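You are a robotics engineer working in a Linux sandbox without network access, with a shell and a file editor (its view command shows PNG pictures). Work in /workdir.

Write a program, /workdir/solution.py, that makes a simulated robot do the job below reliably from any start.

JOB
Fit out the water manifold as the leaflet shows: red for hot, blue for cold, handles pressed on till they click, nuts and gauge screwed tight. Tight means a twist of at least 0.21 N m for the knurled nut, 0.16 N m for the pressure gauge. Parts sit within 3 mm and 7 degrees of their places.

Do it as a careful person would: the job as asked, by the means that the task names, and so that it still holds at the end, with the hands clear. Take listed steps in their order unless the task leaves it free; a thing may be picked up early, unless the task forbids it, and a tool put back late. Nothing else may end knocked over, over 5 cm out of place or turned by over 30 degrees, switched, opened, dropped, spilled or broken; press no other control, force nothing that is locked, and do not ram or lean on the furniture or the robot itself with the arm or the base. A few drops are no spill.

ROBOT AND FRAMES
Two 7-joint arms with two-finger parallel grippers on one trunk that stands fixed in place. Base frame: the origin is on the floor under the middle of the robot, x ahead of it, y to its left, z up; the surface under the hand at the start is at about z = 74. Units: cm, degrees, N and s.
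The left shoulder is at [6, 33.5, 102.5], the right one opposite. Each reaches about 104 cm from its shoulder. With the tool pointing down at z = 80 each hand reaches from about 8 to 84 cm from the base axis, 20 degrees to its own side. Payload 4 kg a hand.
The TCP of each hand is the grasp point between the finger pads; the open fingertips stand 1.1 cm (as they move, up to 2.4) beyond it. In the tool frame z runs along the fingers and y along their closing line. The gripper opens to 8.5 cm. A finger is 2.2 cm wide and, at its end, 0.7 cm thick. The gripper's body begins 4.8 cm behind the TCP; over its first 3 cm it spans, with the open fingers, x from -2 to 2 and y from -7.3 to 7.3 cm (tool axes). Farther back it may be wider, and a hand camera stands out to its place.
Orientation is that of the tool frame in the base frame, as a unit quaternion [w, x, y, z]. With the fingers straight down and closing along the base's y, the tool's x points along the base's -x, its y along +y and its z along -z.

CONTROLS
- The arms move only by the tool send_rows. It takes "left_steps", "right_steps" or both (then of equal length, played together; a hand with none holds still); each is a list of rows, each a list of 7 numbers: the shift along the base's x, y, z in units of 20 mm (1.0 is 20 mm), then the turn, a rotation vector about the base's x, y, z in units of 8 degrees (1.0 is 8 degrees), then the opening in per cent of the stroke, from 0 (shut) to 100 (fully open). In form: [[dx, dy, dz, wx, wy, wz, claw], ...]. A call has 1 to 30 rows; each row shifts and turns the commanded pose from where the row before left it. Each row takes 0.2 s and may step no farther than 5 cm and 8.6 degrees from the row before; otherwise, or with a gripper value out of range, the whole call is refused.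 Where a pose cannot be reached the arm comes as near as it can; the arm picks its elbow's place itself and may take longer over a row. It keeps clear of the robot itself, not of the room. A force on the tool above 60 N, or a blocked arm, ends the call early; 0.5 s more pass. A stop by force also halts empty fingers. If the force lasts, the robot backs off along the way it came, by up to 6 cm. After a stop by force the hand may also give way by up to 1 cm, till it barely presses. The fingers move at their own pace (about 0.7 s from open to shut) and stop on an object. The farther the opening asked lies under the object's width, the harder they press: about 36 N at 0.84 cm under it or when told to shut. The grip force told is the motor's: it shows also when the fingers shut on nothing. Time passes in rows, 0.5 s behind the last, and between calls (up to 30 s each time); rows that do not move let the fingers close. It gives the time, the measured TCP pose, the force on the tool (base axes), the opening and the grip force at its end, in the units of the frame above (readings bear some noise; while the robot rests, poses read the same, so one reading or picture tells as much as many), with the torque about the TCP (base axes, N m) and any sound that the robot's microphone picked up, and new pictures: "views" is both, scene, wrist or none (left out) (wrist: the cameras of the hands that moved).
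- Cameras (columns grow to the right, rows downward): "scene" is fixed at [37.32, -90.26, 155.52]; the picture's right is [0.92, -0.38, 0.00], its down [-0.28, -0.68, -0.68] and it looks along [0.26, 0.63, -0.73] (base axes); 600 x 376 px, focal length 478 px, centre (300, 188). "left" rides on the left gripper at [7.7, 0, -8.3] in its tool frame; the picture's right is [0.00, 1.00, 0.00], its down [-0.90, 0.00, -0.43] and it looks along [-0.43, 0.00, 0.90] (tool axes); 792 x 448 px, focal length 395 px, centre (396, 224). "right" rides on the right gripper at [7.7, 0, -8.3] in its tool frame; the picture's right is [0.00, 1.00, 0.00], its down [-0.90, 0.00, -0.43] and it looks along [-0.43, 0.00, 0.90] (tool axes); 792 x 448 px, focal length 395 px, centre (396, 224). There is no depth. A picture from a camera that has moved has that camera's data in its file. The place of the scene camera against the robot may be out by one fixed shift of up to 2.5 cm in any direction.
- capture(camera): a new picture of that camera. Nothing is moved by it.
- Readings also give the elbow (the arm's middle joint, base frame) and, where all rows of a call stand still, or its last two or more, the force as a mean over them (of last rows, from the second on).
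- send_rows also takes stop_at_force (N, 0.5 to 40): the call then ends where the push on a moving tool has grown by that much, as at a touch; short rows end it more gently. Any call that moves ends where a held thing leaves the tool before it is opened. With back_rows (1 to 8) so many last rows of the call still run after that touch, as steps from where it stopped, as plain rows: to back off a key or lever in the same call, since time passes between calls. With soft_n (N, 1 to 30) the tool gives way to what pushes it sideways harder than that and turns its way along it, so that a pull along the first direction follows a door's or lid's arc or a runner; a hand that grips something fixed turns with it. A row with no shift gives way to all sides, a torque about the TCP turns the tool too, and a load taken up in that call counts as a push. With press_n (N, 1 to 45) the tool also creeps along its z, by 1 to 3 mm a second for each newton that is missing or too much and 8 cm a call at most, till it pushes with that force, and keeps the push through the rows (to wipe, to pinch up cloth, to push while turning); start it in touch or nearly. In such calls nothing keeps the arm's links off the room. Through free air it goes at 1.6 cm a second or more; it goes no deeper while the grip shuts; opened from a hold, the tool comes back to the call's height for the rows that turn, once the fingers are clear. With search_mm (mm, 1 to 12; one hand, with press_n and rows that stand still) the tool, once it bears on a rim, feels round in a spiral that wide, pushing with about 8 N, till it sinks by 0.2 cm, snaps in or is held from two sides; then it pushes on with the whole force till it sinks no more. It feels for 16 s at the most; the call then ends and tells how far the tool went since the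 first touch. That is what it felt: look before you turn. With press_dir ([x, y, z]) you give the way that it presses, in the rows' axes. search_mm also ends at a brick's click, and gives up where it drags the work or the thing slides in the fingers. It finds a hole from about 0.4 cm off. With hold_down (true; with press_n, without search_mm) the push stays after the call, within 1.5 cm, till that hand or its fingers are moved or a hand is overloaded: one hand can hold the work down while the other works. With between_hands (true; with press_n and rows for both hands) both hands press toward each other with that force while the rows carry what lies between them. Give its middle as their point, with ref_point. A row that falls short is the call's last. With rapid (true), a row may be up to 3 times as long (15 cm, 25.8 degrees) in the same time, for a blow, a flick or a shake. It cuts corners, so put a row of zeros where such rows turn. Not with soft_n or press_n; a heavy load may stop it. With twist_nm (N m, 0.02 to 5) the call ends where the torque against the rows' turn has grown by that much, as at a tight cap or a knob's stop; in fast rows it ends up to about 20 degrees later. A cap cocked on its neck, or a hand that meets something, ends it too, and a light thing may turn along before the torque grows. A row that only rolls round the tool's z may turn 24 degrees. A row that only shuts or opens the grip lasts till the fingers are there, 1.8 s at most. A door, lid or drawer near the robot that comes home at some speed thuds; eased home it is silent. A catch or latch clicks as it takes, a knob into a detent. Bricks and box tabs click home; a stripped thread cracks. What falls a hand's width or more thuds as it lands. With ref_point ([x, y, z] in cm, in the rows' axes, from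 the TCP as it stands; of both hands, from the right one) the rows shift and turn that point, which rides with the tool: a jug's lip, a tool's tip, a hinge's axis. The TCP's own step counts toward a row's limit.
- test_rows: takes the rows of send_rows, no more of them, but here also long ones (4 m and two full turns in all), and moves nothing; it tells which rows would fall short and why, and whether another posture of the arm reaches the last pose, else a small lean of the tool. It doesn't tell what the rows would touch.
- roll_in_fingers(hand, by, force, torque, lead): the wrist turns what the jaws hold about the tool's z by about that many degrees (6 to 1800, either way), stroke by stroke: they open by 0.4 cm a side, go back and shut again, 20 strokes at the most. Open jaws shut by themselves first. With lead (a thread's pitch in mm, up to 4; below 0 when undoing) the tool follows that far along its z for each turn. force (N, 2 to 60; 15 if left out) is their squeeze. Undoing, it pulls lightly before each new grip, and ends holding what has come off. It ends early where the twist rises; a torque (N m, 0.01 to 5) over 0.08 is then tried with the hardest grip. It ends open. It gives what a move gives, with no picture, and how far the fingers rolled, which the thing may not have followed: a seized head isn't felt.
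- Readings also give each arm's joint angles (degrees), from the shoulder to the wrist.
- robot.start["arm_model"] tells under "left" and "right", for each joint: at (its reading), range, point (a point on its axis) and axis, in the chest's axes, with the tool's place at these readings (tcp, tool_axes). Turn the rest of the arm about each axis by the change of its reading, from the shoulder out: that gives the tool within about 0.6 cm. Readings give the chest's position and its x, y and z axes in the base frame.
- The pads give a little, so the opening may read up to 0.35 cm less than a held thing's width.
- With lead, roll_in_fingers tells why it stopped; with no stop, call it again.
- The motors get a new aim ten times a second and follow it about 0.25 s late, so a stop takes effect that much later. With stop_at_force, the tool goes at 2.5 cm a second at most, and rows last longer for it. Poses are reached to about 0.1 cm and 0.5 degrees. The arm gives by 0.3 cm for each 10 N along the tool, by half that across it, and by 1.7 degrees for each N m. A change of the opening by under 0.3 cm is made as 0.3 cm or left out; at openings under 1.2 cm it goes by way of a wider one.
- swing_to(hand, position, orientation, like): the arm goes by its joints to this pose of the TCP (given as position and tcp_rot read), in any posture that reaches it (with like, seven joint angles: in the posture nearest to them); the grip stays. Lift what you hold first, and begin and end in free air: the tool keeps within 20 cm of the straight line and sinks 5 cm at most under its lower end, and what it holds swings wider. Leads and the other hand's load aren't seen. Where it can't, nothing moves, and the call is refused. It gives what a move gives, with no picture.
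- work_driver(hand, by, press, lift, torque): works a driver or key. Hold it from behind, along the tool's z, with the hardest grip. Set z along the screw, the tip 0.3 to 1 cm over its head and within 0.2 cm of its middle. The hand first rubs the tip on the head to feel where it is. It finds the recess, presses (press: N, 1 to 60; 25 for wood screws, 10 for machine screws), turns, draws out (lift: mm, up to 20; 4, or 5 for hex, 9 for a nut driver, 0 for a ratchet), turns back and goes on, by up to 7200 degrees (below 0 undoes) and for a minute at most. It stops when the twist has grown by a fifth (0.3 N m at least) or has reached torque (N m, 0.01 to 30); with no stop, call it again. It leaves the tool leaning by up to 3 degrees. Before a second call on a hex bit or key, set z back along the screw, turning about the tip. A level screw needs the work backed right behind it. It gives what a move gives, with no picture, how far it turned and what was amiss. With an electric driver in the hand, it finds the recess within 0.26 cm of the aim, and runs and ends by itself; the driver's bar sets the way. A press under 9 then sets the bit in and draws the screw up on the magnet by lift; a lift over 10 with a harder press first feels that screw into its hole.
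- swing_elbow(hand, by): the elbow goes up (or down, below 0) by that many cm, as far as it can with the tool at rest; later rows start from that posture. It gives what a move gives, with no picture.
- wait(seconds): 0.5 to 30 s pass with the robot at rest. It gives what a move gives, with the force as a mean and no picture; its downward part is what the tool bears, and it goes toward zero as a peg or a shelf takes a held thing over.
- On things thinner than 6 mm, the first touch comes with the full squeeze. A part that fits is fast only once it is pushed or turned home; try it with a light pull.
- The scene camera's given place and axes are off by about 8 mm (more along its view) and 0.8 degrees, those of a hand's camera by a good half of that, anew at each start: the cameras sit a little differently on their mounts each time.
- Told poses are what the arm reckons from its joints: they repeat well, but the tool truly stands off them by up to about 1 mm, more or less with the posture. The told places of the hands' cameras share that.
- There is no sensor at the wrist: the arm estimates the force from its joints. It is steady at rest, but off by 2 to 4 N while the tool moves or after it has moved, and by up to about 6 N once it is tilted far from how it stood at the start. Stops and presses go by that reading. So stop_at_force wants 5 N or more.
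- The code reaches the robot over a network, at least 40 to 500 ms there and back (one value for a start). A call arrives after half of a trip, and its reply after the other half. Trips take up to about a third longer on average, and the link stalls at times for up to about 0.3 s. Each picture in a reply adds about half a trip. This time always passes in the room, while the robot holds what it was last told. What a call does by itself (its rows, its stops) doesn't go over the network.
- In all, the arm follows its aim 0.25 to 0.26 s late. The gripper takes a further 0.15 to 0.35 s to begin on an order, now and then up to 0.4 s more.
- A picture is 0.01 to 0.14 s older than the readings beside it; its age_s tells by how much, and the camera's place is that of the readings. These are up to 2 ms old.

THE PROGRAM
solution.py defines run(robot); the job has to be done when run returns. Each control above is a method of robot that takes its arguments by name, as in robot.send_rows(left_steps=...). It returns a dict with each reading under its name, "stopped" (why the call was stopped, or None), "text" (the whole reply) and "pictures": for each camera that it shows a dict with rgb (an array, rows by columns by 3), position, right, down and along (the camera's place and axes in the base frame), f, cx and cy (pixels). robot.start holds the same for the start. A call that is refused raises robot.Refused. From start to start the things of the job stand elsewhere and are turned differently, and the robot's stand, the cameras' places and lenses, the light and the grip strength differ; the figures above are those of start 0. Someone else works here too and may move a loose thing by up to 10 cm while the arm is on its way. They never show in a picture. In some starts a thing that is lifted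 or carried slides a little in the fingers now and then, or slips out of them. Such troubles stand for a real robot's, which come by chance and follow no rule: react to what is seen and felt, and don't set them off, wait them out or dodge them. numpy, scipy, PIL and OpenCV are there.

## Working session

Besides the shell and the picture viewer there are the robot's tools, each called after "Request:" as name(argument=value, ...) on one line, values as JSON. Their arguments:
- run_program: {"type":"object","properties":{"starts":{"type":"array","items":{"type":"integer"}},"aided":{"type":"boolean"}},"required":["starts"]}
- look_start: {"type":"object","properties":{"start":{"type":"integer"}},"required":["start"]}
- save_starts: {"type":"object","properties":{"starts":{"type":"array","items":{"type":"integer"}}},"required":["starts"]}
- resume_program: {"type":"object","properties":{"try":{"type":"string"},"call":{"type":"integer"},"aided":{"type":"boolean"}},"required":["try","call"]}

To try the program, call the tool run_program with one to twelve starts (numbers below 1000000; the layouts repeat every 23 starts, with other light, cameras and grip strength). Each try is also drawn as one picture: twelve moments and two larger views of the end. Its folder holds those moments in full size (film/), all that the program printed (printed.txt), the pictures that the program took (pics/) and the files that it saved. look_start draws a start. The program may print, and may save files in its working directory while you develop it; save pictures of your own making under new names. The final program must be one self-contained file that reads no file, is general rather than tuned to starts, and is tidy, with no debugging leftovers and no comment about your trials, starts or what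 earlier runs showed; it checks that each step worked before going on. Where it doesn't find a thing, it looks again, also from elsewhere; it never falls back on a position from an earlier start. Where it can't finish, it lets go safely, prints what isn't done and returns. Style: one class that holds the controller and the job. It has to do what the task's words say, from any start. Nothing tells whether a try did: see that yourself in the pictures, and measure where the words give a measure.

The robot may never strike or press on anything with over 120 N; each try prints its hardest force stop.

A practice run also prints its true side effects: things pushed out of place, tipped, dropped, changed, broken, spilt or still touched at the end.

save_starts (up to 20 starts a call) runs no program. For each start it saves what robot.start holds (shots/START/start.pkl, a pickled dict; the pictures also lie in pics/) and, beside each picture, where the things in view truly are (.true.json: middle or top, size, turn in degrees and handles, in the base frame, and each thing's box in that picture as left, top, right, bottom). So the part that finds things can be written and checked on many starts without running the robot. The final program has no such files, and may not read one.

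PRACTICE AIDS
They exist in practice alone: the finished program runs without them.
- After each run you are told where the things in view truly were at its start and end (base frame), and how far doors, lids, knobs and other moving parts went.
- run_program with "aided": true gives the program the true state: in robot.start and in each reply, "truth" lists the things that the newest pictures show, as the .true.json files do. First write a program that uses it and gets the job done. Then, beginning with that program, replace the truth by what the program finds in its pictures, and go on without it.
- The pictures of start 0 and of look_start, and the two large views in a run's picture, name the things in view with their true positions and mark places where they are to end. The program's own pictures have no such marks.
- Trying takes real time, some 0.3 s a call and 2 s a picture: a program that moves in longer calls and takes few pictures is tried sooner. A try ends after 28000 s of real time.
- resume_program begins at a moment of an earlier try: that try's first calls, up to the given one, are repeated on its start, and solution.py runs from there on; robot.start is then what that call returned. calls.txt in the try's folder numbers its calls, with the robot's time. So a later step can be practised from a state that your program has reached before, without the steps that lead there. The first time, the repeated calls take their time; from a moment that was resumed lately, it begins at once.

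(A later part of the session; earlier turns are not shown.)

View /workdir/tmp/v.png

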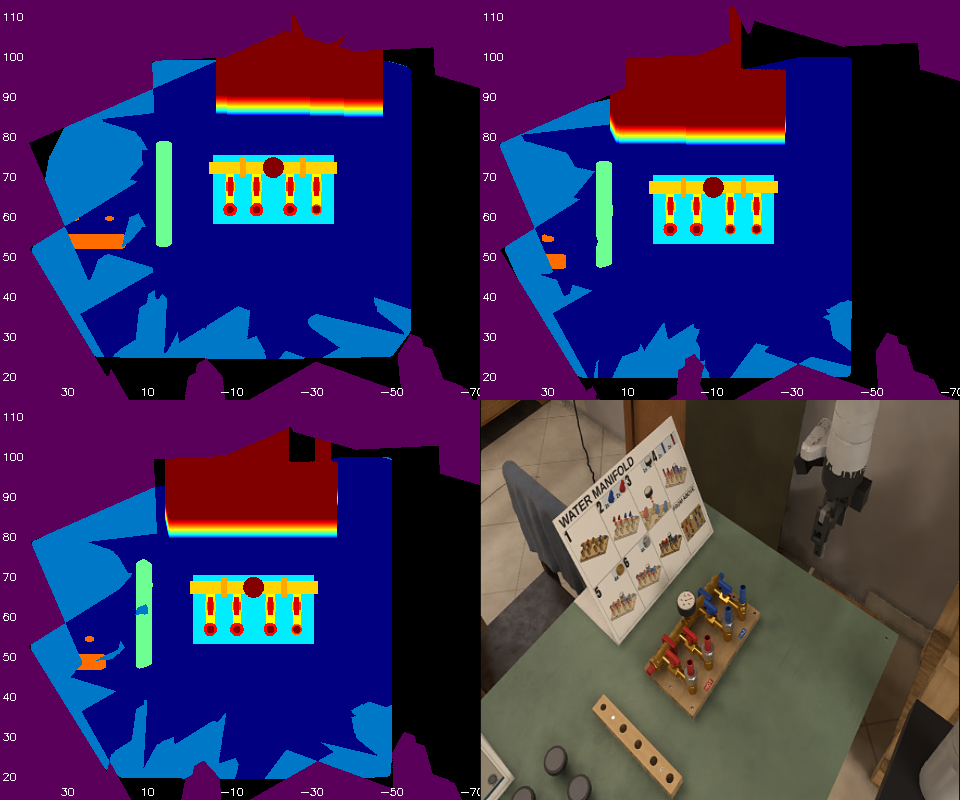

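```bash
cd /workdir && ls && ls dev && wc -l dev/main.py && sed -n 1,420p dev/main.py
```

```text
dev
pics
runs
shots
solution.py
start0
tmp
base.py
base2.py
calls.py
d1.py
d2.py
d3.py
d4.py
e1.py
e2.py
e3.py
e4.py
e5.py
e6.py
e7.py
e8.py
e9.py
edgefit.py
ev.py
fin.py
main.py
main_026.py
main_028.py
main_029.py
main_v1.py
main_v2.py
off.py
seq.py
show.py
1689 dev/main.py
"""Fits out the water manifold as its leaflet shows, with the right arm and its camera.

Lengths are in cm and angles in degrees. A tool pose is a TCP position, a yaw and a pitch: the
fingers always close along a level line, and a positive pitch turns the camera underneath.
"""
from collections import Counter
from contextlib import suppress
from functools import lru_cache
from itertools import chain, islice, product, takewhile
from types import SimpleNamespace as Record

import cv2
import numpy as np
from scipy.spatial.transform import Rotation

UP = np.array([0.0, 0.0, 1.0])
TABLE = 74.0
SHOULDER = np.array([6.0, -33.5, 102.5])
UPPER_ARM, FOREARM, WRIST_TO_TCP = 42.1, 31.4, 30.95
HOME, EASY_POSTURE = np.array([45.0, -40.0, 106.0]), [-9.0, 15.0, 0.0, 90.0, 0.0, 75.0, 0.0]
CAMERA_PLACE = np.array([7.7, 0.0, -8.27])
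CAMERA_AXES = np.array([[0.0, -0.9029, -0.4298], [1.0, 0.0, 0.0], [0.0, -0.4298, 0.9029]])

HIDDEN, GREEN, RED, BLUE, WARM, GREY, WHITE, DARK = range(8)

# The map of the work area.
CELL = 0.25
MAP_X, MAP_Y = np.meshgrid(np.arange(15, 115, CELL), np.arange(-75, 45, CELL), indexing="ij")

# The manifold's frame: origin on the table between the outlets, x to the header, y along it.
BRANCHES, CHANNELS = (10.8, 4.2, -4.2, -10.8), (7.5, 0.0, -7.5)
BOARD_TOP, OUTLET_TOP, STEM_TOP = 1.8, 6.45, 6.87
STEM_X, PORT_X = 5.82, 10.53


def turn(axis, degrees):
    """The rotation matrix about the axis "x", "y" or "z"."""
    cos, sin = np.cos(np.radians(degrees)), np.sin(np.radians(degrees))
    return np.array({"x": [[1, 0, 0], [0, cos, -sin], [0, sin, cos]], "y": [[cos, 0, sin], [0, 1, 0], [-sin, 0, cos]],
                     "z": [[cos, -sin, 0], [sin, cos, 0], [0, 0, 1]]}[axis])


@lru_cache(maxsize=4096)
def tool_axes(yaw, pitch):
    return turn("z", yaw) @ turn("y", -pitch) @ np.diag([-1.0, 1.0, -1.0])


def wrap(degrees):
    return (degrees + 180) % 360 - 180


def azimuth(vector):
    return np.degrees(np.arctan2(vector[1], vector[0]))


def quaternion(axes):
    return np.roll(Rotation.from_matrix(axes).as_quat(), 1).tolist()


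def tip_length(width):
    """How far the fingertips stand beyond the TCP at this opening."""
    return np.interp(width, [0, 2.5, 4, 5.1, 6.5, 7.5, 8.5], [2.4, 2.35, 2.22, 2.05, 1.75, 1.47, 1.1])


def box(x0, x1, y0, y1, z0, z1):
    return np.array([(x, y, z) for x in (x0, x1) for y in (y0, y1) for z in (z0, z1)], float)


def rounded_box(x, y, z0, z1, bevel):
    return np.vstack([box(a - x, x - a, b - y, y - b, z0 + c, z1 - c) for a, b, c in bevel * (1 - np.eye(3))])


def circle(radius, z, x=0.0, y=0.0, count=32):
    angle = np.arange(count) * 2 * np.pi / count
    return np.stack([x + radius * np.cos(angle), y + radius * np.sin(angle), np.full(count, z)], 1)


def cylinder(radius, z0, z1, x=0.0, y=0.0):
    return np.vstack([circle(radius, z0, x, y), circle(radius, z1, x, y)])


def rectangle(x0, x1, y0, y1, z):
    return np.array([(x0, y0, z), (x1, y0, z), (x1, y1, z), (x0, y1, z)], float)


def finger_boxes(width):
    """Both fingers as boxes in the tool frame, from the tips back to the knuckles."""
    half, tip = width / 2, float(tip_length(width))
    boxes = []
    for side in (1, -1):
        for x, y0, y1, z0, z1 in ((1.1, half, half + 0.7, tip - 0.8, tip),
                                  (1.1, half, half + 1.35, tip - 3.8, tip - 0.8),
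                                  (1.4, half + 0.3, half + 2.4, tip - 4.4, tip - 3.4),
                                  (2.0, half + 0.1, half + 1.5, -5.0, tip - 3.9),
                                  (1.4, half + 0.5, half + 3.3, -5.0, tip - 4.3),
                                  (2.0, 0.0, 5.6 + half * 0.4, -9.5, -4.8)):
            boxes.append((-x, x, side * y0, side * y1, z0, z1))
    return boxes


def surface_points(boxes, spacing):
    points = []
    for bounds in boxes:
        ticks = [np.linspace(a, b, int(abs(b - a) / spacing) + 2) for a, b in zip(bounds[::2], bounds[1::2])]
        grid = np.stack(np.meshgrid(*ticks, indexing="ij"), 3)
        shell = np.ones(grid.shape[:3], bool)
        shell[1:-1, 1:-1, 1:-1] = False
        points.append(grid[shell])
    return np.vstack(points)


@lru_cache(maxsize=None)
def hand_points(*widths):
    """Points on the hand at these openings, in the tool frame: those of the pads, and all the rest."""
    fingers = [finger_boxes(width) for width in widths]
    pads = [bounds for boxes in fingers for bounds in boxes if bounds[1] < 1.2]
    links = [bounds for bounds in fingers[-1] if bounds[1] > 1.2]
    body = [(-3.8, 3.8, -3.8, 3.8, -18, -9.5), (-5.5, -3, -2, 2, -12.6, -8.5), (3, 10, -3, 3, -12, -8.6),
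            (3.5, 8, -4.5, 4.5, -18, -13.5)]
    return surface_points(pads, 0.45), np.vstack([surface_points(links, 1.0), surface_points(body, 1.5),
                                                  surface_points([(-4.8, 4.8, -4.8, 4.8, -37, -18)], 3.0)])


def posture(place, yaw, pitch, longest=72.6):
    """With the elbow up: the yaw as the wrist has to count it, and how strained the arm is (inf: no way)."""
    axes = tool_axes(yaw, pitch)
    span = place - WRIST_TO_TCP * axes[:, 2] - SHOULDER
    length, bearing = np.linalg.norm(span), azimuth(span)
    if not 27 < length < longest or abs(bearing) > 80:
        return yaw, np.inf
    droop = np.arccos((length ** 2 + FOREARM ** 2 - UPPER_ARM ** 2) / (2 * length * FOREARM))
    forearm = turn("z", bearing) @ turn("y", np.degrees(droop - np.arcsin(span[2] / length)))[:, 0]
    x, y, z = forearm @ axes
    bend, roll = np.degrees(np.arccos(np.clip(z, -1, 1))), np.degrees(np.arctan2(y, x))
    strain = max(0, length - 69) / 3 + max(0, bend - 95) / 15 + max(0, 30 - bend) / 10 + (roll / 120) ** 4
    yaw = 180 + bearing + roll + wrap(yaw - 180 - bearing - roll)
    return yaw, strain if 14 < bend < 114 and abs(roll) < 158 else np.inf


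def manifold_solids():
    """The manifold as convex solids in its own frame, the board first."""
    solids = [box(-3.5, 13.5, -15, 15, 0, BOARD_TOP), box(9.1, 11.9, -15.9, 15.9, 2.4, 5.1),
              cylinder(1.1, 4, OUTLET_TOP, PORT_X)]
    for y in BRANCHES:
        solids += [box(0, 10, y - 0.9, y + 0.9, 2, 4.6), box(4.5, 7.1, y - 1.2, y + 1.2, 2, 5.0),
                   cylinder(0.7, 5, STEM_TOP, STEM_X, y), cylinder(1.25, 2, OUTLET_TOP, 0, y)]
    return solids + [box(8.3, 12.7, y - 0.6, y + 0.6, 1.8, 5.7) for y in (7.5, -7.5)]


def painted_solids(side):
    """The manifold's own red or blue bits on one side: collar, supply pipe and label."""
    return [box(x0, x1, side * y0, side * y1, z0, z1) for x0, x1, y0, y1, z0, z1 in
            ((8.2, 12.8, 6.8, 8.2, 1.8, 5.8), (9.6, 11.4, 14, 16.2, 2.8, 4.8), (-3.2, -2, 6.1, 8.9, 1.8, 1.8))]


def manifold_rims():
    """The manifold's sharp level edges: first those that are easy to tell apart, then the rest."""
    bold = [rectangle(-3.5, 13.5, -15, 15, BOARD_TOP), rectangle(-3.2, -2.03, 6.14, 8.91, BOARD_TOP),
            rectangle(-3.2, -2.03, -8.91, -6.14, BOARD_TOP)]
    fine = [circle(radius, OUTLET_TOP, PORT_X) for radius in (1.05, 0.7)]
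    for y in BRANCHES:
        fine += [circle(1.21, OUTLET_TOP, 0, y), circle(0.83, OUTLET_TOP, 0, y),
                 rectangle(STEM_X - 0.42, STEM_X + 0.42, y - 0.25, y + 0.25, STEM_TOP)]
    return [(rim, 1) for rim in bold], [(rim, 1) for rim in fine]


def rings(z, *radii):
    return [(circle(radius, z), np.sign(z)) for radius in radii]


def tilts(axis, *angles):
    return [turn(axis, angle) for angle in angles]


# Each thing about its middle, z up as fitted: its convex solids, and its rims with the side that
# they face. "shade" is how far its edges are told by brightness as well as by colour, "rests" are the
# ways in which it can lie on a level top, "area" is what it covers in a picture (cm2).
SHAPES = {
    "slab": Record(solids=manifold_solids()[:1], rims=[], shade=0.0),
    "board": Record(solids=[], rims=manifold_rims()[0], shade=0.3),
    "manifold": Record(solids=[], rims=sum(manifold_rims(), []), shade=0.3),
    "handle": Record(solids=[box(-2.2, 2.2, -0.5, 0.5, 0.05, 1.25), box(-0.95, 0.95, -0.8, 0.8, -1.25, 0.05)],
                     rims=[], shade=0.05, rests=tilts("x", 103, 0, 180) + tilts("y", 37), area=(2.5, 14)),
    "gauge": Record(solids=[cylinder(2.5, 0.3, 2.3), cylinder(0.8, -0.9, 0.3), cylinder(0.62, -2.3, -0.9)],
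                    rims=rings(2.3, 2.25), shade=0.3, rests=tilts("x", 0, 52, 90, 180), area=(7, 36)),
    "pipe": Record(solids=[cylinder(0.8, -3.5, 3.5)], rims=[], shade=0.05, rests=tilts("x", 0, 90), area=(1.5, 18)),
    "ferrule": Record(solids=[cylinder(1.09, -0.5, 0.5)], rims=rings(0.5, 0.85) + rings(-0.5, 0.85),
                      shade=0.2, rests=tilts("x", 0, 90), area=(1.2, 7.5)),
    "nut": Record(solids=[cylinder(1.58, -1.2, 1.2)], rims=rings(1.2, 0.86) + rings(-1.2, 1.25),
                  shade=0.4, rests=tilts("x", 0, 90, 180), area=(3, 17)),
}
COLOURS = {"red": (RED,), "blue": (BLUE,), "brass": (WARM,), "plain": (GREY, WHITE, DARK)}
KINDS = {"red": ("handle", "pipe"), "blue": ("handle", "pipe"), "brass": ("ferrule",), "plain": ("nut", "gauge")}
RACK_FLOOR, RACK_TOP, CLUTTER_TOP = 0.6, 3.0, 6.5

# How each part is handled. "grip": the height on it that the pads take, "depth": how far the tips
# reach past that, "slant": the most that the tool may lean from its axis when it is fitted, "seat":
# its middle's height once put on, "entry": how far above that it first meets its mate, "leeway": how
# far short of its seat it is surely on, "screw": how far it then goes down its thread, "twists": the
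# torque to tighten it with, and the least that will do if the pads slip at that (N m).
PARTS = {
    "handle": Record(grip=0.65, depth=0.5, slant=0, seat=7.3, entry=0.82, leeway=0.05, screw=0, twists=()),
    "gauge": Record(grip=1.3, depth=1.0, slant=45, seat=8.2, entry=0.55, leeway=0.42, screw=0.5, twists=(0.4, 0.28)),
    "pipe": Record(grip=2.2, depth=1.2, slant=50, seat=8.2, entry=1.75, leeway=0.9, screw=0, twists=()),
    "ferrule": Record(grip=0.15, depth=0.5, slant=50, seat=7.0, entry=5.2, leeway=0.9, screw=0, twists=()),
    "nut": Record(grip=0.5, depth=0.7, slant=50, seat=7.2, entry=5.7, leeway=0.6, screw=0.5, twists=(0.45, 0.32)),
}
THREAD_PITCH = 0.165

# Scores of a find: worth a try if there is no better one, good enough, beyond doubt.
LIKELY, SURE, CERTAIN = 0.52, 0.66, 0.78

# Ever tighter ways to take a part: the room kept round the pads and round the rest of the hand,
# and how much wider than the part the fingers open.
SQUEEZES = (Record(pads=0.5, body=0.75, play=1.6, cost=0.0), Record(pads=0.25, body=0.5, play=0.9, cost=1.5),
            Record(pads=0.0, body=0.25, play=0.6, cost=5.0))
BARELY = Record(pads=0.0, body=0.0, play=0.4, cost=7.0)
PITCHES = (0, -4, -8, -12, -16, -24, -32, -39, -45, -50, -54, -58, 8, 16, 24, 32, 39, 45)


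def placed(thing, points):
    """Points of a thing's own frame in the base frame."""
    return thing.centre + points @ thing.axes.T


def corners(part):
    return placed(part, np.vstack(SHAPES[part.kind].solids))


def lean(part):
    return np.degrees(np.arccos(np.clip(part.axes[2, 2], -1, 1)))


def topples(part):
    """Whether a part that is let go like this falls over, to lie a better way."""
    low, high = {"handle": (115, 150), "ferrule": (10, 55)}.get(part.kind, (0, 0))
    return low < lean(part) < high


def visible_solids(part):
    """A part's solids as they show: a handle is rounded, an upright nut mirrors the table, a pipe stands in a hole."""
    if part.kind == "handle":
        return [rounded_box(2.2, 0.5, 0.05, 1.25, 0.17), rounded_box(0.9, 0.77, -1.25, 0.1, 0.05)]
    if part.kind == "nut" and abs(part.axes[2, 2]) > 0.9:
        return [cylinder(1.48, 1.1, 1.2) * np.sign(part.axes[2, 2])]
    if part.kind == "pipe" and abs(part.axes[2, 2]) > 0.9:
        return [cylinder(0.8, -1.3, 3.5) * np.sign(part.axes[2, 2])]
    return SHAPES[part.kind].solids


def posed(part, **changes):
    return Record(**{**vars(part), **changes})


def resting(part, height):
    """The part moved up or down till it rests at this height."""
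    return posed(part, centre=part.centre + UP * (height - corners(part)[:, 2].min()))


def disc(radius):
    return cv2.getStructuringElement(cv2.MORPH_ELLIPSE, (2 * round(radius / CELL) + 1,) * 2)


def widened(layer, radius):
    """A layer of the map with all that stands out on it grown by a radius."""
    return cv2.dilate(layer.astype(np.float32), disc(radius)).astype(layer.dtype)


def opened(cells, radius):
    """Cells of the map, less those patches and strips that a disc does not fit in."""
    return cv2.morphologyEx(cells.astype(np.uint8), cv2.MORPH_OPEN, disc(radius)) > 0


def cell_of(points):
    """The map's cells under some points, as an index."""
    row = np.clip(np.round((points[..., 0] - MAP_X[0, 0]) / CELL), 0, MAP_X.shape[0] - 1)
    column = np.clip(np.round((points[..., 1] - MAP_Y[0, 0]) / CELL), 0, MAP_X.shape[1] - 1)
    return row.astype(int), column.astype(int)


def upper_hull(x, y):
    """The indices of the points that a string stretched over them touches."""
    kept = []
    for index in range(len(x)):
        while len(kept) > 1 and ((y[index] - y[kept[-2]]) * (x[kept[-1]] - x[kept[-2]])
                                 >= (y[kept[-1]] - y[kept[-2]]) * (x[index] - x[kept[-2]]) - 1e-6):
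            kept.pop()
        kept.append(index)
    return np.array(kept)


def footprint(points):
    """The map's cells under a convex solid."""
    mask = np.zeros(MAP_X.shape, np.uint8)
    ManifoldFitter.paint(mask, ((points[:, :2] - [MAP_X[0, 0], MAP_Y[0, 0]]) / CELL)[:, ::-1], 1)
    return mask > 0


class ManifoldFitter:
    """The right arm's controller and the job that it does."""

    def __init__(self, robot):
        self.robot = robot
        self.troubles = (RuntimeError, robot.Refused)
        self.reading = robot.start
        self.claw = 100.0
        self.mount = Record(place=CAMERA_PLACE.copy(), axes=CAMERA_AXES.copy())
        self.table_chroma = None
        self.manifold, self.hot_side = None, 1
        self.table = self.board = self.covered = self.rack = self.clutter = self.strangers = np.zeros(MAP_X.shape, bool)
        self.solid_heights = np.full(MAP_X.shape, TABLE, np.float32)
        self.loose, self.fitted, self.open_sites, self.misses = [], [], [], []
        self.held = None
        self.heard = ""

    # ---------------------------------------------------------------- moving

    @property
    def tcp(self):
        return np.array(self.reading["right_position"], float)

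    @property
    def axes(self):
        return Rotation.from_quat(np.roll(self.reading["right_tcp_rot"], -1)).as_matrix()

    @property
    def width(self):
        return self.reading["right_grip_width"]

    @property
    def yaw(self):
        """The tool's yaw, counted through whole turns as the wrist has to."""
        rough = 180 + azimuth(self.tcp - WRIST_TO_TCP * self.axes[:, 2] - SHOULDER) + self.reading["right_joint angles"][6]
        return rough + wrap(azimuth(self.axes[:, 1]) - 90 - rough)

    @property
    def pitch(self):
        return np.degrees(np.arctan2(-self.axes[2, 0], -self.axes[2, 2]))

    @property
    def pose(self):
        return self.tcp, self.yaw, self.pitch

    def rows_along(self, path, stride=4.5, sweep=8.0):
        """Rows that lead from where the tool stands through a list of (place, yaw, pitch)."""
        rows, place, axes, yaw, pitch = [], self.tcp, self.axes, self.yaw, self.pitch
        for goal, goal_yaw, goal_pitch in path:
            count = int(max(np.linalg.norm(goal - place) / stride,
                            np.hypot(goal_yaw - yaw, goal_pitch - pitch) / (0.9 * sweep))) + 1
            shift = (goal - place) / count
            for share in np.arange(1, count + 1) / count:
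                following = tool_axes(yaw + share * (goal_yaw - yaw), pitch + share * (goal_pitch - pitch))
                swing = Rotation.from_matrix(following @ axes.T).as_rotvec(degrees=True)
                pieces = int(np.linalg.norm(swing) / sweep) + 1
                rows += [[*(shift / pieces / 2).tolist(), *(swing / pieces / 8).tolist(), self.claw]] * pieces
                axes = following
            place, yaw, pitch = goal, goal_yaw, goal_pitch
        return rows

    def still(self, count):
        return [[0.0] * 6 + [self.claw]] * count

    def play(self, rows, views="none", **options):
        """Sends rows; returns why they were stopped, or None."""
        for first in range(0, len(rows), 30):
            self.reading = self.robot.send_rows(right_steps=rows[first:first + 30],
                                                views=views if first + 30 >= len(rows) else "none", **options)
            self.heard += str(self.reading.get("heard", ""))
            if self.held and ("left the tool" in str(self.reading["stopped"]) or self.width < 0.4):
                self.held = None
                raise RuntimeError("the part slipped out of the fingers")
            if any("out of reach" in key for key in self.reading):
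                return "out of reach"
            if self.reading["stopped"]:
                return self.reading["stopped"]
        return None

    def move(self, path, stride=4.5, **options):
        """A move through free air; raises if it doesn't get through."""
        stopped = self.play(self.rows_along(path, stride), **options)
        if stopped:
            raise RuntimeError(stopped)

    def settle_at(self, pose, tolerance=0.05):
        """Comes to rest exactly at a pose nearby."""
        for _ in range(3):
            stopped = self.play(self.rows_along([pose], 2.5) + self.still(2))
            if stopped:
                raise RuntimeError(stopped)
            if np.linalg.norm(self.tcp - pose[0]) < tolerance:
                break

    def lower(self, pose, force, stride=0.3):
        """Goes down to a pose; returns whether it touched something on the way."""
        stopped = self.play(self.rows_along([pose], stride), stop_at_force=force)
        if stopped == "out of reach":
            raise RuntimeError(stopped)
        return bool(stopped)

    def press(self, force, **options):
        """Pushes straight down, then eases off."""
        self.play(self.still(6), press_n=force, press_dir=[0, 0, -1], **options)
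        self.play(self.still(4), press_n=4, press_dir=[0, 0, -1])

    def rise_to(self, height):
        """Goes straight up, as far as the arm can."""
        if self.tcp[2] < height:
            self.play(self.rows_along([(np.r_[self.tcp[:2], height], self.yaw, self.pitch)], 2.5))

    def set_opening(self, width):
        self.claw = float(np.clip(width / 0.0852, 0, 100))
        self.play(self.still(1))

    def route(self, goal, width=None):
        """A path from here to just over a goal that keeps the hand and its load over everything."""
        points = np.vstack(hand_points(round(self.width, 1), round(self.width if width is None else width, 1)))
        if self.held:
            points = np.vstack([points[::2], corners(self.held)])
        heights = widened(self.heights(), 1.0)
        start = self.pose
```

```bash
cd /workdir && sed -n 420,860p dev/main.py
```

```text
        start = self.pose
        middle = (start[0] + goal[0]) / 2 - SHOULDER
        middle[:2] *= np.clip(np.linalg.norm(middle[:2]), 42, 52) / np.linalg.norm(middle[:2])
        middle += SHOULDER
        best = (np.inf, None)
        for detour, vias in enumerate(([], [(goal[0], *start[1:])], [(start[0], *goal[1:])],
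                                       [(middle, *start[1:]), (middle, *goal[1:])],
                                       [(middle, start[1], 0.0), (middle, goal[1], 0.0)])):
            stations = np.array([np.r_[place, yaw, pitch] for place, yaw, pitch in (start, *vias, goal)])
            steps = np.diff(stations, axis=0)
            ends = np.r_[0, np.cumsum(np.hypot(np.linalg.norm(steps[:, :2], axis=1),
                                               np.linalg.norm(steps[:, 3:], axis=1) / 3) + 0.01)]
            along = np.union1d(np.arange(0, ends[-1], 1.0), ends)
            poses = np.stack([np.interp(along, ends, column) for column in stations.T], 1)
            for pose in poses:
                spread = points @ tool_axes(*pose[3:]).T
                pose[2] = (heights[cell_of(pose[:3] + spread)] - spread[:, 2]).max() + 1.2
            poses[0, 2], poses[-1, 2] = max(poses[0, 2], start[0][2]), max(poses[-1, 2], goal[0][2])
            kept = upper_hull(along, poses[:, 2])
            poses[:, 2] = np.interp(along, along[kept], poses[kept, 2])
            strains = [posture(pose[:3], *pose[3:], longest=73.4)[1] for pose in poses[::2]]
            cost = 100 * np.isinf(strains).sum() + detour + poses[:, 2].max() / 4
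            if cost < best[0]:
                kept = np.union1d(kept, np.searchsorted(along, ends))
                best = (cost, [(pose[:3], *pose[3:]) for pose in poses[kept]])
            if best[0] < detour + 1 + (TABLE + 16) / 4:
                break
        return best[1]

    def travel(self, goal, width=None, **options):
        """Rises, then goes to just over a goal, with the fingers opening to a width on the way."""
        for afresh in (False, True):
            path = self.route(goal, width)
            if path[0][0][2] > self.tcp[2] + 0.3:
                self.rise_to(path[0][0][2])
            joints = self.reading["right_joint angles"]
            twisted = not self.held and (joints[5] < 0 or abs(joints[4]) > 100)
            if afresh or twisted or abs(joints[0]) > 100 or self.tcp[2] < path[0][0][2] - 0.5:
                self.take_easy_posture()
                path = self.route(goal, width)
            elif abs(joints[2]) > 25:
                self.reading = self.robot.swing_elbow(hand="right", by=30)
            if width is not None:
                self.claw = float(np.clip(width / 0.0852, 0, 100))
            stopped = self.play(self.rows_along(path[1:]) + self.still(2), **options)
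            if stopped != "out of reach":
                break
        if stopped:
            raise RuntimeError(stopped)

    def take_easy_posture(self):
        """Swings the arm, high over the table, to where its elbow is up and its wrist is not twisted."""
        self.rise_to(TABLE + 26)
        for _ in range(6):
            if self.tcp[2] < TABLE + 20:
                self.play(self.rows_along([(self.tcp + 0.15 * (HOME - self.tcp) + 3 * UP, self.yaw, 0.7 * self.pitch)], 2.5))
        self.reading = self.robot.swing_to(hand="right", position=HOME.tolist(),
                                           orientation=quaternion(tool_axes(180, 0)), like=EASY_POSTURE)

    def park_left_arm(self):
        self.reading = self.robot.swing_to(hand="left", position=[32.0, 55.0, 108.0],
                                           orientation=quaternion(tool_axes(0, 0)))

    # ---------------------------------------------------------------- pictures

    def look(self, path=()):
        """Goes along a path, lets the arm settle and takes a picture."""
        self.play(self.rows_along(path) + self.still(2), views="wrist")
        return self.view()

    def view(self):
        """The hand camera's picture of the newest reply, or a fresh one."""
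        pictures = self.reading.get("pictures") or self.robot.capture(camera="right")["pictures"]
        return self.make_view(pictures["right"], self.tcp, self.width)

    def make_view(self, picture, tcp, width):
        told = np.stack([picture["right"], picture["down"], picture["along"]], 1)
        view = Record(tcp=tcp, tool=told @ CAMERA_AXES.T, focal=picture["f"], colours=None, masks={},
                      middle=np.array([picture["cx"], picture["cy"]], float),
                      tone=np.log(cv2.GaussianBlur(picture["rgb"].astype(np.float32), (0, 0), 0.7) + 15))
        view.open = np.ones(view.tone.shape[:2], np.uint8)
        for bounds in finger_boxes(width):
            self.paint(view.open, self.project(view, tcp + box(*bounds) @ view.tool.T), 0)
        view.open = cv2.erode(view.open, np.ones((7, 7), np.uint8), borderValue=0)
        return view

    def camera(self, view):
        return view.tcp + view.tool @ self.mount.place, view.tool @ self.mount.axes

    def project(self, view, points):
        eye, axes = self.camera(view)
        seen = (points - eye) @ axes
        return view.middle + view.focal * seen[..., :2] / np.maximum(seen[..., 2:], 0.5)

    @staticmethod
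    def paint(image, pixels, value):
        """Fills the convex hull of some pixels."""
        corners = np.round(np.clip(pixels, -1e5, 1e5) * 16).astype(np.int32)
        cv2.fillConvexPoly(image, cv2.convexHull(corners), value, shift=4)

    @staticmethod
    def sample(image, pixels):
        """The image's values at these pixels, 0 outside it."""
        u, v = np.round(pixels[..., 0]).astype(int), np.round(pixels[..., 1]).astype(int)
        inside = (u >= 0) & (u < image.shape[1]) & (v >= 0) & (v < image.shape[0])
        return image[v * inside, u * inside] * inside

    @staticmethod
    def chroma(view):
        tone = cv2.GaussianBlur(view.tone, (0, 0), 0.8)
        return tone[..., 0] - tone[..., 1], tone[..., 2] - tone[..., 1], tone.mean(2)

    def learn_table_colour(self, views):
        """The table's green is the commonest greenish chroma; all colours are judged against it."""
        counts = 0
        for view in views:
            red, blue, _ = self.chroma(view)
            greenish = (view.open > 0) & (red + blue < -0.12)
            counts = counts + np.histogram2d(red[greenish], blue[greenish], 100, [[-0.5, 0.5], [-0.8, 0.2]])[0]
        peak = np.unravel_index(cv2.GaussianBlur(counts, (0, 0), 1.5).argmax(), counts.shape)
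        self.table_chroma = np.array([-0.495, -0.795]) + 0.01 * np.array(peak)

    def colours(self, view):
        """Sorts a picture's pixels into colour classes."""
        if view.colours is None:
            red, blue, light = self.chroma(view)
            table, level = self.table_chroma, np.median(light)
            for span in (0.09, 0.05, 0.04):
                near = (np.hypot(red - table[0], blue - table[1]) < span) & (view.open > 0)
                if near.mean() > 0.03:
                    table, level = (np.median(red[near]), np.median(blue[near])), np.median(light[near])
            red, blue, light = red - table[0], blue - table[1], light - level
            view.light, view.golden = light, blue < -0.32
            view.colours = np.select(
                [view.open == 0,
                 (red > 0.42) & (blue > -0.12 - 0.1 * red),
                 (blue - red > 0.25) & (blue > 0.24),
                 (red - blue > 0.22) & (red > 0.12),
                 (np.abs(red - 0.01) < 0.075) & (np.abs(blue - 0.01) < 0.075) & (light < 0.35) & (light > -0.85),
                 light < -0.45,
                 light > 0.22],
                [HIDDEN, RED, BLUE, WARM, GREEN, DARK, WHITE], GREY).astype(np.uint8)
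        return view.colours

    def plan_view(self, views, height):
        """For each colour class, in how many pictures each cell of the map shows it at this height."""
        cells = np.stack([MAP_X, MAP_Y, np.full(MAP_X.shape, TABLE + height)], 2)
        seen = np.stack([self.sample(self.colours(view), self.project(view, cells)) for view in views])
        return np.stack([(seen == colour).sum(0) for colour in range(8)]).astype(np.float32)

    # ---------------------------------------------------------------- fitting shapes to pictures

    def outline(self, view, thing):
        """Points along a thing's edges that the picture should show, with their pixels and normals."""
        shape, eye = SHAPES[thing.kind], self.camera(view)[0]
        loops, hulls = [], []
        for solid in visible_solids(thing):
            points = placed(thing, solid)
            pixels = self.project(view, points).astype(np.float32)
            order = cv2.convexHull(pixels, returnPoints=False).ravel()
            loops.append(points[order])
            hulls.append(pixels[order])
        for rim, side in shape.rims:
            points = placed(thing, rim)
            sight = eye - points.mean(0)
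            if side * sight @ thing.axes[:, 2] > 0.25 * np.linalg.norm(sight):
                loops.append(points)
        found = []
        for index, loop in enumerate(loops):
            loop = np.vstack([loop, loop[:1]])
            steps = np.diff(self.project(view, loop), axis=0)
            lengths = np.linalg.norm(steps, axis=1) + 1e-9
            ends = np.cumsum(lengths)
            count = int(np.clip(ends[-1] / 3, 10, 60 if len(loop) > 5 else 160))
            along = (np.arange(count) + 0.5) / count * ends[-1]
            edge = np.searchsorted(ends, along)
            points = loop[edge + 1] + ((ends[edge] - along) / lengths[edge])[:, None] * (loop[edge] - loop[edge + 1])
            pixels = self.project(view, points)
            shown = self.sample(view.open, pixels) > 0
            if getattr(thing, "level", False):
                shown &= self.in_sight(points, eye) & (self.sample(self.unhidden(view), pixels) > 0)
            for other, hull in enumerate(hulls):
                if other != index and index < len(hulls):
                    shown &= [cv2.pointPolygonTest(hull, tuple(pixel), True) < -1 for pixel in pixels]
            normals = steps[edge][:, ::-1] * [1, -1] / lengths[edge, None]
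            found.append(np.hstack([points, pixels, normals])[shown])
        found = np.vstack(found)
        return found[:, :3], found[:, 3:5], found[:, 5:]

    def in_sight(self, points, eye, heights=None):
        """Which of some points nothing on a height map, else no fixed thing, hides from an eye."""
        ways = (eye - points) / np.linalg.norm(eye - points, axis=1, keepdims=True)
        sight = points[:, None] + np.r_[0.75:10:0.5, 10:30:2][:, None] * ways[:, None]
        return (sight[..., 2] > (self.solid_heights if heights is None else heights)[cell_of(sight)]).all(1)

    @staticmethod
    def nearest_edges(view, pixels, normals, reach, shade):
        """How far along each normal the clearest edge within reach lies, and how clear it is."""
        step = max(0.25, reach / 24)
        span = int(np.ceil(0.5 / step))
        count = int(reach / step) + 2 + span
        line = np.arange(-count, count + 1) * step
        spots = (pixels[:, None] + line[None, :, None] * normals[:, None]).astype(np.float32)
        tones = cv2.remap(view.tone, spots[..., 0], spots[..., 1], cv2.INTER_CUBIC, borderMode=cv2.BORDER_REPLICATE)
        slope = (tones[:, 2 * span:] - tones[:, :-2 * span]) / (2 * span * step)
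        grey = slope.mean(2, keepdims=True)
        contrast = np.sqrt(((slope - grey) ** 2).sum(2) + (shade * grey[..., 0]) ** 2)
        line = line[span:-span]
        peaks = (contrast[:, 1:-1] >= contrast[:, :-2]) & (contrast[:, 1:-1] > contrast[:, 2:])
        best = (peaks * contrast[:, 1:-1] * np.exp(-0.5 * (line[1:-1] / reach) ** 2)).argmax(1)
        each = np.arange(len(best))
        before, at, after = (contrast[each, best + k] for k in range(3))
        offsets = line[best + 1] + step * np.clip(0.5 * (before - after) / (before - 2 * at + after - 1e-9), -1, 1)
        return offsets, at * peaks[each, best]

    def fit(self, thing, views, spread, reaches, frame=None, calibrate=False):
        """Moves a thing till its edges lie on those in the pictures.

        spread: how far it may be off, in cm along and degrees about the frame's axes (else the base's).
        reaches: how far from its edges to look, in cm, round by round. With calibrate, the camera's
        seat on the hand is corrected too.
        """
        frame = np.eye(3) if frame is None else frame
        spread = np.r_[spread[:3], np.radians(spread[3:]), [0.4] * 3, [0.008] * 3][:12 if calibrate else 6]
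        moved = np.zeros(len(spread))
        for reach in reaches:
            matrix, vector = np.diag(spread ** -2), -moved / spread ** 2
            for view in views:
                points, pixels, normals = self.outline(view, thing)
                if len(points) < 6:
                    continue
                eye, axes = self.camera(view)
                seen = (points - eye) @ axes
                pixel_reach = max(1.5, reach * view.focal / np.median(seen[:, 2]))
                offsets, contrast = self.nearest_edges(view, pixels, normals, pixel_reach, SHAPES[thing.kind].shade)
                pull = np.c_[normals, -(normals * seen[:, :2]).sum(1) / seen[:, 2]] * view.focal / seen[:, 2:]
                outward = pull @ axes.T
                slopes = np.hstack([outward @ frame, np.cross(points - thing.centre, outward) @ frame,
                                    -outward @ view.tool, -np.cross(seen, pull)])[:, :len(spread)]
                weights = np.clip(contrast / 0.03, 0, 1) / (1 + (offsets / (0.4 * pixel_reach)) ** 2)
                matrix += slopes.T @ (slopes * weights[:, None])
                vector += slopes.T @ (offsets * weights)
            step = np.linalg.solve(matrix, vector)
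            moved += step
            thing.centre = thing.centre + frame @ step[:3]
            thing.axes = Rotation.from_rotvec(frame @ step[3:6]).as_matrix() @ thing.axes
            if calibrate:
                self.mount.place = self.mount.place + step[6:9]
                self.mount.axes = self.mount.axes @ Rotation.from_rotvec(step[9:]).as_matrix()
        return thing

    def edge_support(self, thing, view):
        """The share of a thing's edges that the picture bears out."""
        points, pixels, normals = self.outline(view, thing)
        if len(points) < 6:
            return 0.0
        slack = max(1.2, 0.07 * view.focal / np.linalg.norm(thing.centre - self.camera(view)[0]))
        offsets, contrast = self.nearest_edges(view, pixels, normals, 2.5 * slack, SHAPES[thing.kind].shade)
        return np.mean((np.abs(offsets) < slack) * np.clip(contrast / 0.025 - 0.6, 0, 1))

    # ---------------------------------------------------------------- finding parts

    def ray(self, view, pixels, height):
        """Where the lines of sight through these pixels come to a height."""
        eye, axes = self.camera(view)
        rays = np.c_[(pixels - view.middle) / view.focal, np.ones(len(pixels))] @ axes.T
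        return eye + rays * (height - eye[2]) / np.minimum(rays[:, 2:], -0.05)

    def silhouette(self, view, solids):
        """The pixels on and just round some convex solids."""
        image = np.zeros_like(view.open)
        for solid in solids:
            self.paint(image, self.project(view, solid), 1)
        return cv2.dilate(image, np.ones((5, 5), np.uint8)) > 0

    def unhidden(self, view):
        """The pixels that show neither the fingers, nor the manifold's brass, nor a fitted part."""
        if "unhidden" not in view.masks:
            solids = [placed(self.manifold, solid) for solid in manifold_solids()[1:]] + [corners(part) for part in self.fitted]
            view.masks["unhidden"] = view.open & ~self.silhouette(view, solids)
        return view.masks["unhidden"]

    def mask(self, view, colour):
        """The pixels of a colour, small holes filled, less the manifold's own and the fitted parts'."""
        if colour not in view.masks:
            mask = np.isin(self.colours(view), COLOURS[colour]).astype(np.uint8)
            own = {"red": painted_solids(self.hot_side), "blue": painted_solids(-self.hot_side)}
            mask[self.silhouette(view, [placed(self.manifold, solid) for solid in own.get(colour, [])]
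                                 + [corners(part) for part in self.fitted])] = 0
            if colour == "brass":
                mask &= self.unhidden(view)
                mask[self.silhouette(view, [placed(self.manifold, manifold_solids()[0])]) & ~view.golden] = 0
            else:
                mask = cv2.morphologyEx(mask, cv2.MORPH_OPEN, np.ones((3, 3), np.uint8))
            mask = cv2.morphologyEx(mask, cv2.MORPH_CLOSE, np.ones((3, 3), np.uint8))
            for contour in cv2.findContours(mask, cv2.RETR_LIST, cv2.CHAIN_APPROX_NONE)[0]:
                patch = cv2.convexHull(contour) if colour == "brass" else contour
                if cv2.contourArea(patch) < 0.02 * mask.size:
                    cv2.drawContours(mask, [patch], 0, 1, -1)
            view.masks[colour] = mask
        return view.masks[colour]

    def blobs(self, view, colour):
        """Patches of a colour on the table that may be parts."""
        eye = self.camera(view)[0]
        count, labels, stats, middles = cv2.connectedComponentsWithStats(self.mask(view, colour))
        for label in np.flatnonzero(stats[1:, cv2.CC_STAT_AREA] > 60) + 1:
            spot = self.ray(view, middles[label][None], TABLE + 1.5)[0]
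            distance, depth = np.linalg.norm(spot - eye), (spot - eye) @ self.camera(view)[1][:, 2]
            area = stats[label, cv2.CC_STAT_AREA] * (depth / view.focal) ** 2 * depth / distance
            kinds = [kind for kind in KINDS[colour] if SHAPES[kind].area[0] < area < SHAPES[kind].area[1]]
            if kinds and self.table[cell_of(spot)] and distance < 55:
                pixels = np.argwhere(labels == label)[:, ::-1]
                cut = (cv2.dilate((labels == label).astype(np.uint8), np.ones((5, 5))) > view.open).any()
                yield Record(view=view, colour=colour, kinds=kinds, pixels=pixels[::len(pixels) // 60 + 1],
                             rank=distance ** 2 / (eye[2] - TABLE) + 30 * cut)

    def views_of(self, point, views, most=4):
        """The best pictures of a point: near, steep and with nothing fixed in the way."""
        ranked = []
        for index, view in enumerate(views):
            eye = self.camera(view)[0]
            distance = np.linalg.norm(eye - point)
            around = point + np.vstack([circle(1.0, 0, count=8), 0.5 * UP])
            pixels = self.project(view, around)
            seen = self.in_sight(around, eye) & ((self.sample(self.unhidden(view), pixels) > 0) | (point[2] > TABLE + 5))
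            if seen.sum() > 2 and self.sample(view.open, pixels).all():
                ranked.append((distance ** 2 / (eye[2] - point[2]) * (4 - 3 * seen.mean()), index))
        return [views[index] for _, index in sorted(ranked)[:most]]

    def overlap(self, part, view):
        """How well a part's silhouette and the patch of its colour cover each other."""
        eye = self.camera(view)[0]
        scale = view.focal / np.linalg.norm(part.centre - eye)
        solids = [placed(part, solid) for solid in visible_solids(part)]
        if part.kind == "nut":
            solids = [solid[solid[:, 2] > part.centre[2] + 0.5] for solid in solids]
        solids = [self.project(view, solid) for solid in solids]
        low = np.maximum(np.vstack(solids).min(0) - 0.6 * scale, 0).astype(int)
        high = np.maximum(np.vstack(solids).max(0) + 0.6 * scale, 0).astype(int)
        window = np.s_[low[1]:high[1], low[0]:high[0]]
        seen = self.mask(view, part.colour)[window]
        if seen.size == 0:
            return 0.0
        if part.kind == "gauge":
            seen = seen | self.mask(view, "brass")[window]
        drawn = np.zeros_like(seen)
        for pixels in solids:
            self.paint(drawn, pixels - low, 1)
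        near = cv2.dilate(drawn, np.ones((int(1.2 * scale) | 1,) * 2, np.uint8))
        shown = self.unhidden(view) if getattr(part, "level", False) else view.open
        return (drawn & seen).sum() / max((drawn & shown[window] | seen & near).sum(), drawn.sum() / 3, 1)

    def judge(self, part, views):
        """Scores a part's pose from 0 to 1 by the pictures that agree with it best."""
        marks = sorted((0.5 * self.edge_support(part, view) + 0.5 * self.overlap(part, view) for view in views), reverse=True)
        buried = part.level and self.solid_heights[cell_of(part.centre)] > part.centre[2] + 0.5
        part.score = float(np.average(marks[:3], weights=(3, 2, 1)[:len(marks)])) if marks and not buried else 0.0
        return part

    def likeness(self, part, views):
        """How far a would-be gauge shows its white face or brass stem, and a would-be nut bright steel round its bore."""
        if part.kind not in ("gauge", "nut"):
            return 1.0
        shares = []
        for view in views:
            colours, sight = self.colours(view), self.camera(view)[0] - part.centre
            facing = sight @ part.axes[:, 2] / np.linalg.norm(sight)

            def on_ring(image, radius, z):
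                return self.sample(image, self.project(view, placed(part, circle(radius, z))))

            if part.kind == "gauge":
                shown = on_ring(view.light, 1.6, 2.3) > 0.4 if facing > 0.5 else on_ring(colours, 0.3, -1.7) == WARM
            elif facing > 0.7:
                bore, top, rim = (on_ring(view.light, radius, 1.2) for radius in (0.55, 1.1, 1.3))
                shown = (top - bore > 0.55) & (rim - top < 0.15)
            elif facing < -0.7:
                shown = on_ring(view.light, 1.35, -1.2) - on_ring(view.light, 1.05, -1.2) > 0.1
            else:
                shown = on_ring(view.light, 0.8, 0.0) > -0.2
            shares.append(shown.mean())
        return min(1.0, 0.3 + np.mean(sorted(shares)[-2:])) * (1.08 if part.kind == "gauge" else 1.0)

    def explain(self, blob, pictures):
        """The part, and the pose of it, that best accounts for a blob in all the pictures."""
        heights = TABLE + np.arange(0.5, 9, 0.25)
        middle = blob.pixels.mean(0)[None]
        others = [view for view in self.views_of(self.ray(blob.view, middle, TABLE + 3)[0], pictures, 6)
                  if view is not blob.view]
        agreement = [sum(self.sample(self.mask(view, blob.colour),
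                                     self.project(view, self.ray(blob.view, blob.pixels, height))).mean()
                         for view in others) - 0.01 * height for height in heights]
        centre = self.ray(blob.view, middle, heights[np.argmax(np.convolve(agreement - np.min(agreement),
                                                                           [1, 2, 3, 2, 1], "same"))])[0]

        def witnesses(point):
            return [blob.view] + [view for view in self.views_of(point, pictures) if view is not blob.view][:3]

        def guesses(kind, tilt, floor=None):
            """The likeliest poses with this tilt that differ clearly, and how well they cover the blob."""
            poses = []
            for yaw in range(0, 360 if abs(tilt[2, 2]) < 0.99 else 180 if kind == "handle" else 1, 15):
                part = Record(kind=kind, colour=blob.colour, centre=centre, axes=turn("z", yaw) @ tilt,
                              level=floor is not None)
                if part.level:
                    part = resting(part, floor)
                    bulk = placed(part, visible_solids(part)[0].mean(0) * (0.3 if kind == "handle" else 1))
                    part.centre = part.centre + self.ray(blob.view, middle, bulk[2])[0] - bulk
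                poses.append((np.mean([self.overlap(part, view) for view in views[:3]]), yaw, part))
            kept, gap = [], 40 if kind == "nut" else 100
            for cover, yaw, part in sorted(poses, reverse=True):
                if cover > max(0.25, 0.8 * max(poses)[0]) and all(abs(wrap(yaw - other[1])) > gap for other in kept):
                    kept.append((cover, yaw, part))
            return [pose[::2] for pose in kept]

        def scored(part, handicap):
            seen = witnesses(part.centre + 0.5 * UP)
            part.score = self.judge(part, seen).score * self.likeness(part, seen) - handicap - 0.12 * (len(seen) < 2)
            return part

        found, views = [], witnesses(centre)
        floor = TABLE + (BOARD_TOP if self.board[cell_of(centre)] else 0)
        racked = self.rack[cell_of(centre)] or not self.rack.any()
        for kind in blob.kinds:
            for order, tilt in enumerate(SHAPES[kind].rests):
                for _, part in guesses(kind, tilt, floor + RACK_FLOOR * (kind == "pipe" and order == 0 and racked)):
                    self.fit(part, views, (0.5, 0.5, 1e-3, 1e-3, 1e-3, 10), (0.6, 0.4, 0.3, 0.2, 0.12, 0.1))
                    found.append(scored(part, 0.04 * (order > 0 and kind != "nut")))
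        for site in self.open_sites:
            if site.kind in blob.kinds and np.linalg.norm((site.centre - centre)[:2]) < 2 and centre[2] > TABLE + 5:
                part = posed(site, colour=blob.colour, level=False)
                found.append(scored(self.fit(part, views, (0.1, 0.1, 0.5, 3, 3, 5), (0.6, 0.4, 0.2, 0.1)), 0.0))
        propped = self.solid_heights[cell_of(centre + circle(2.5, 0))].max() > TABLE + 1
        if len(views) > 1 and propped and max([part.score for part in found], default=0) < SURE:
            for kind in blob.kinds:
                tries = [guess for axis in ("xy" if kind == "handle" else "x")
                         for tilt in tilts(axis, 20, 45, 70, 90, 110, 135, 160) for guess in guesses(kind, tilt)]
                for _, part in sorted(tries, key=lambda guess: -guess[0])[:4]:
                    self.fit(part, views, (1, 1, 1, 20, 20, 20), (0.7, 0.5, 0.4, 0.3, 0.2, 0.15, 0.1, 0.1))
                    if corners(part)[:, 2].min() > TABLE - 0.3:
```

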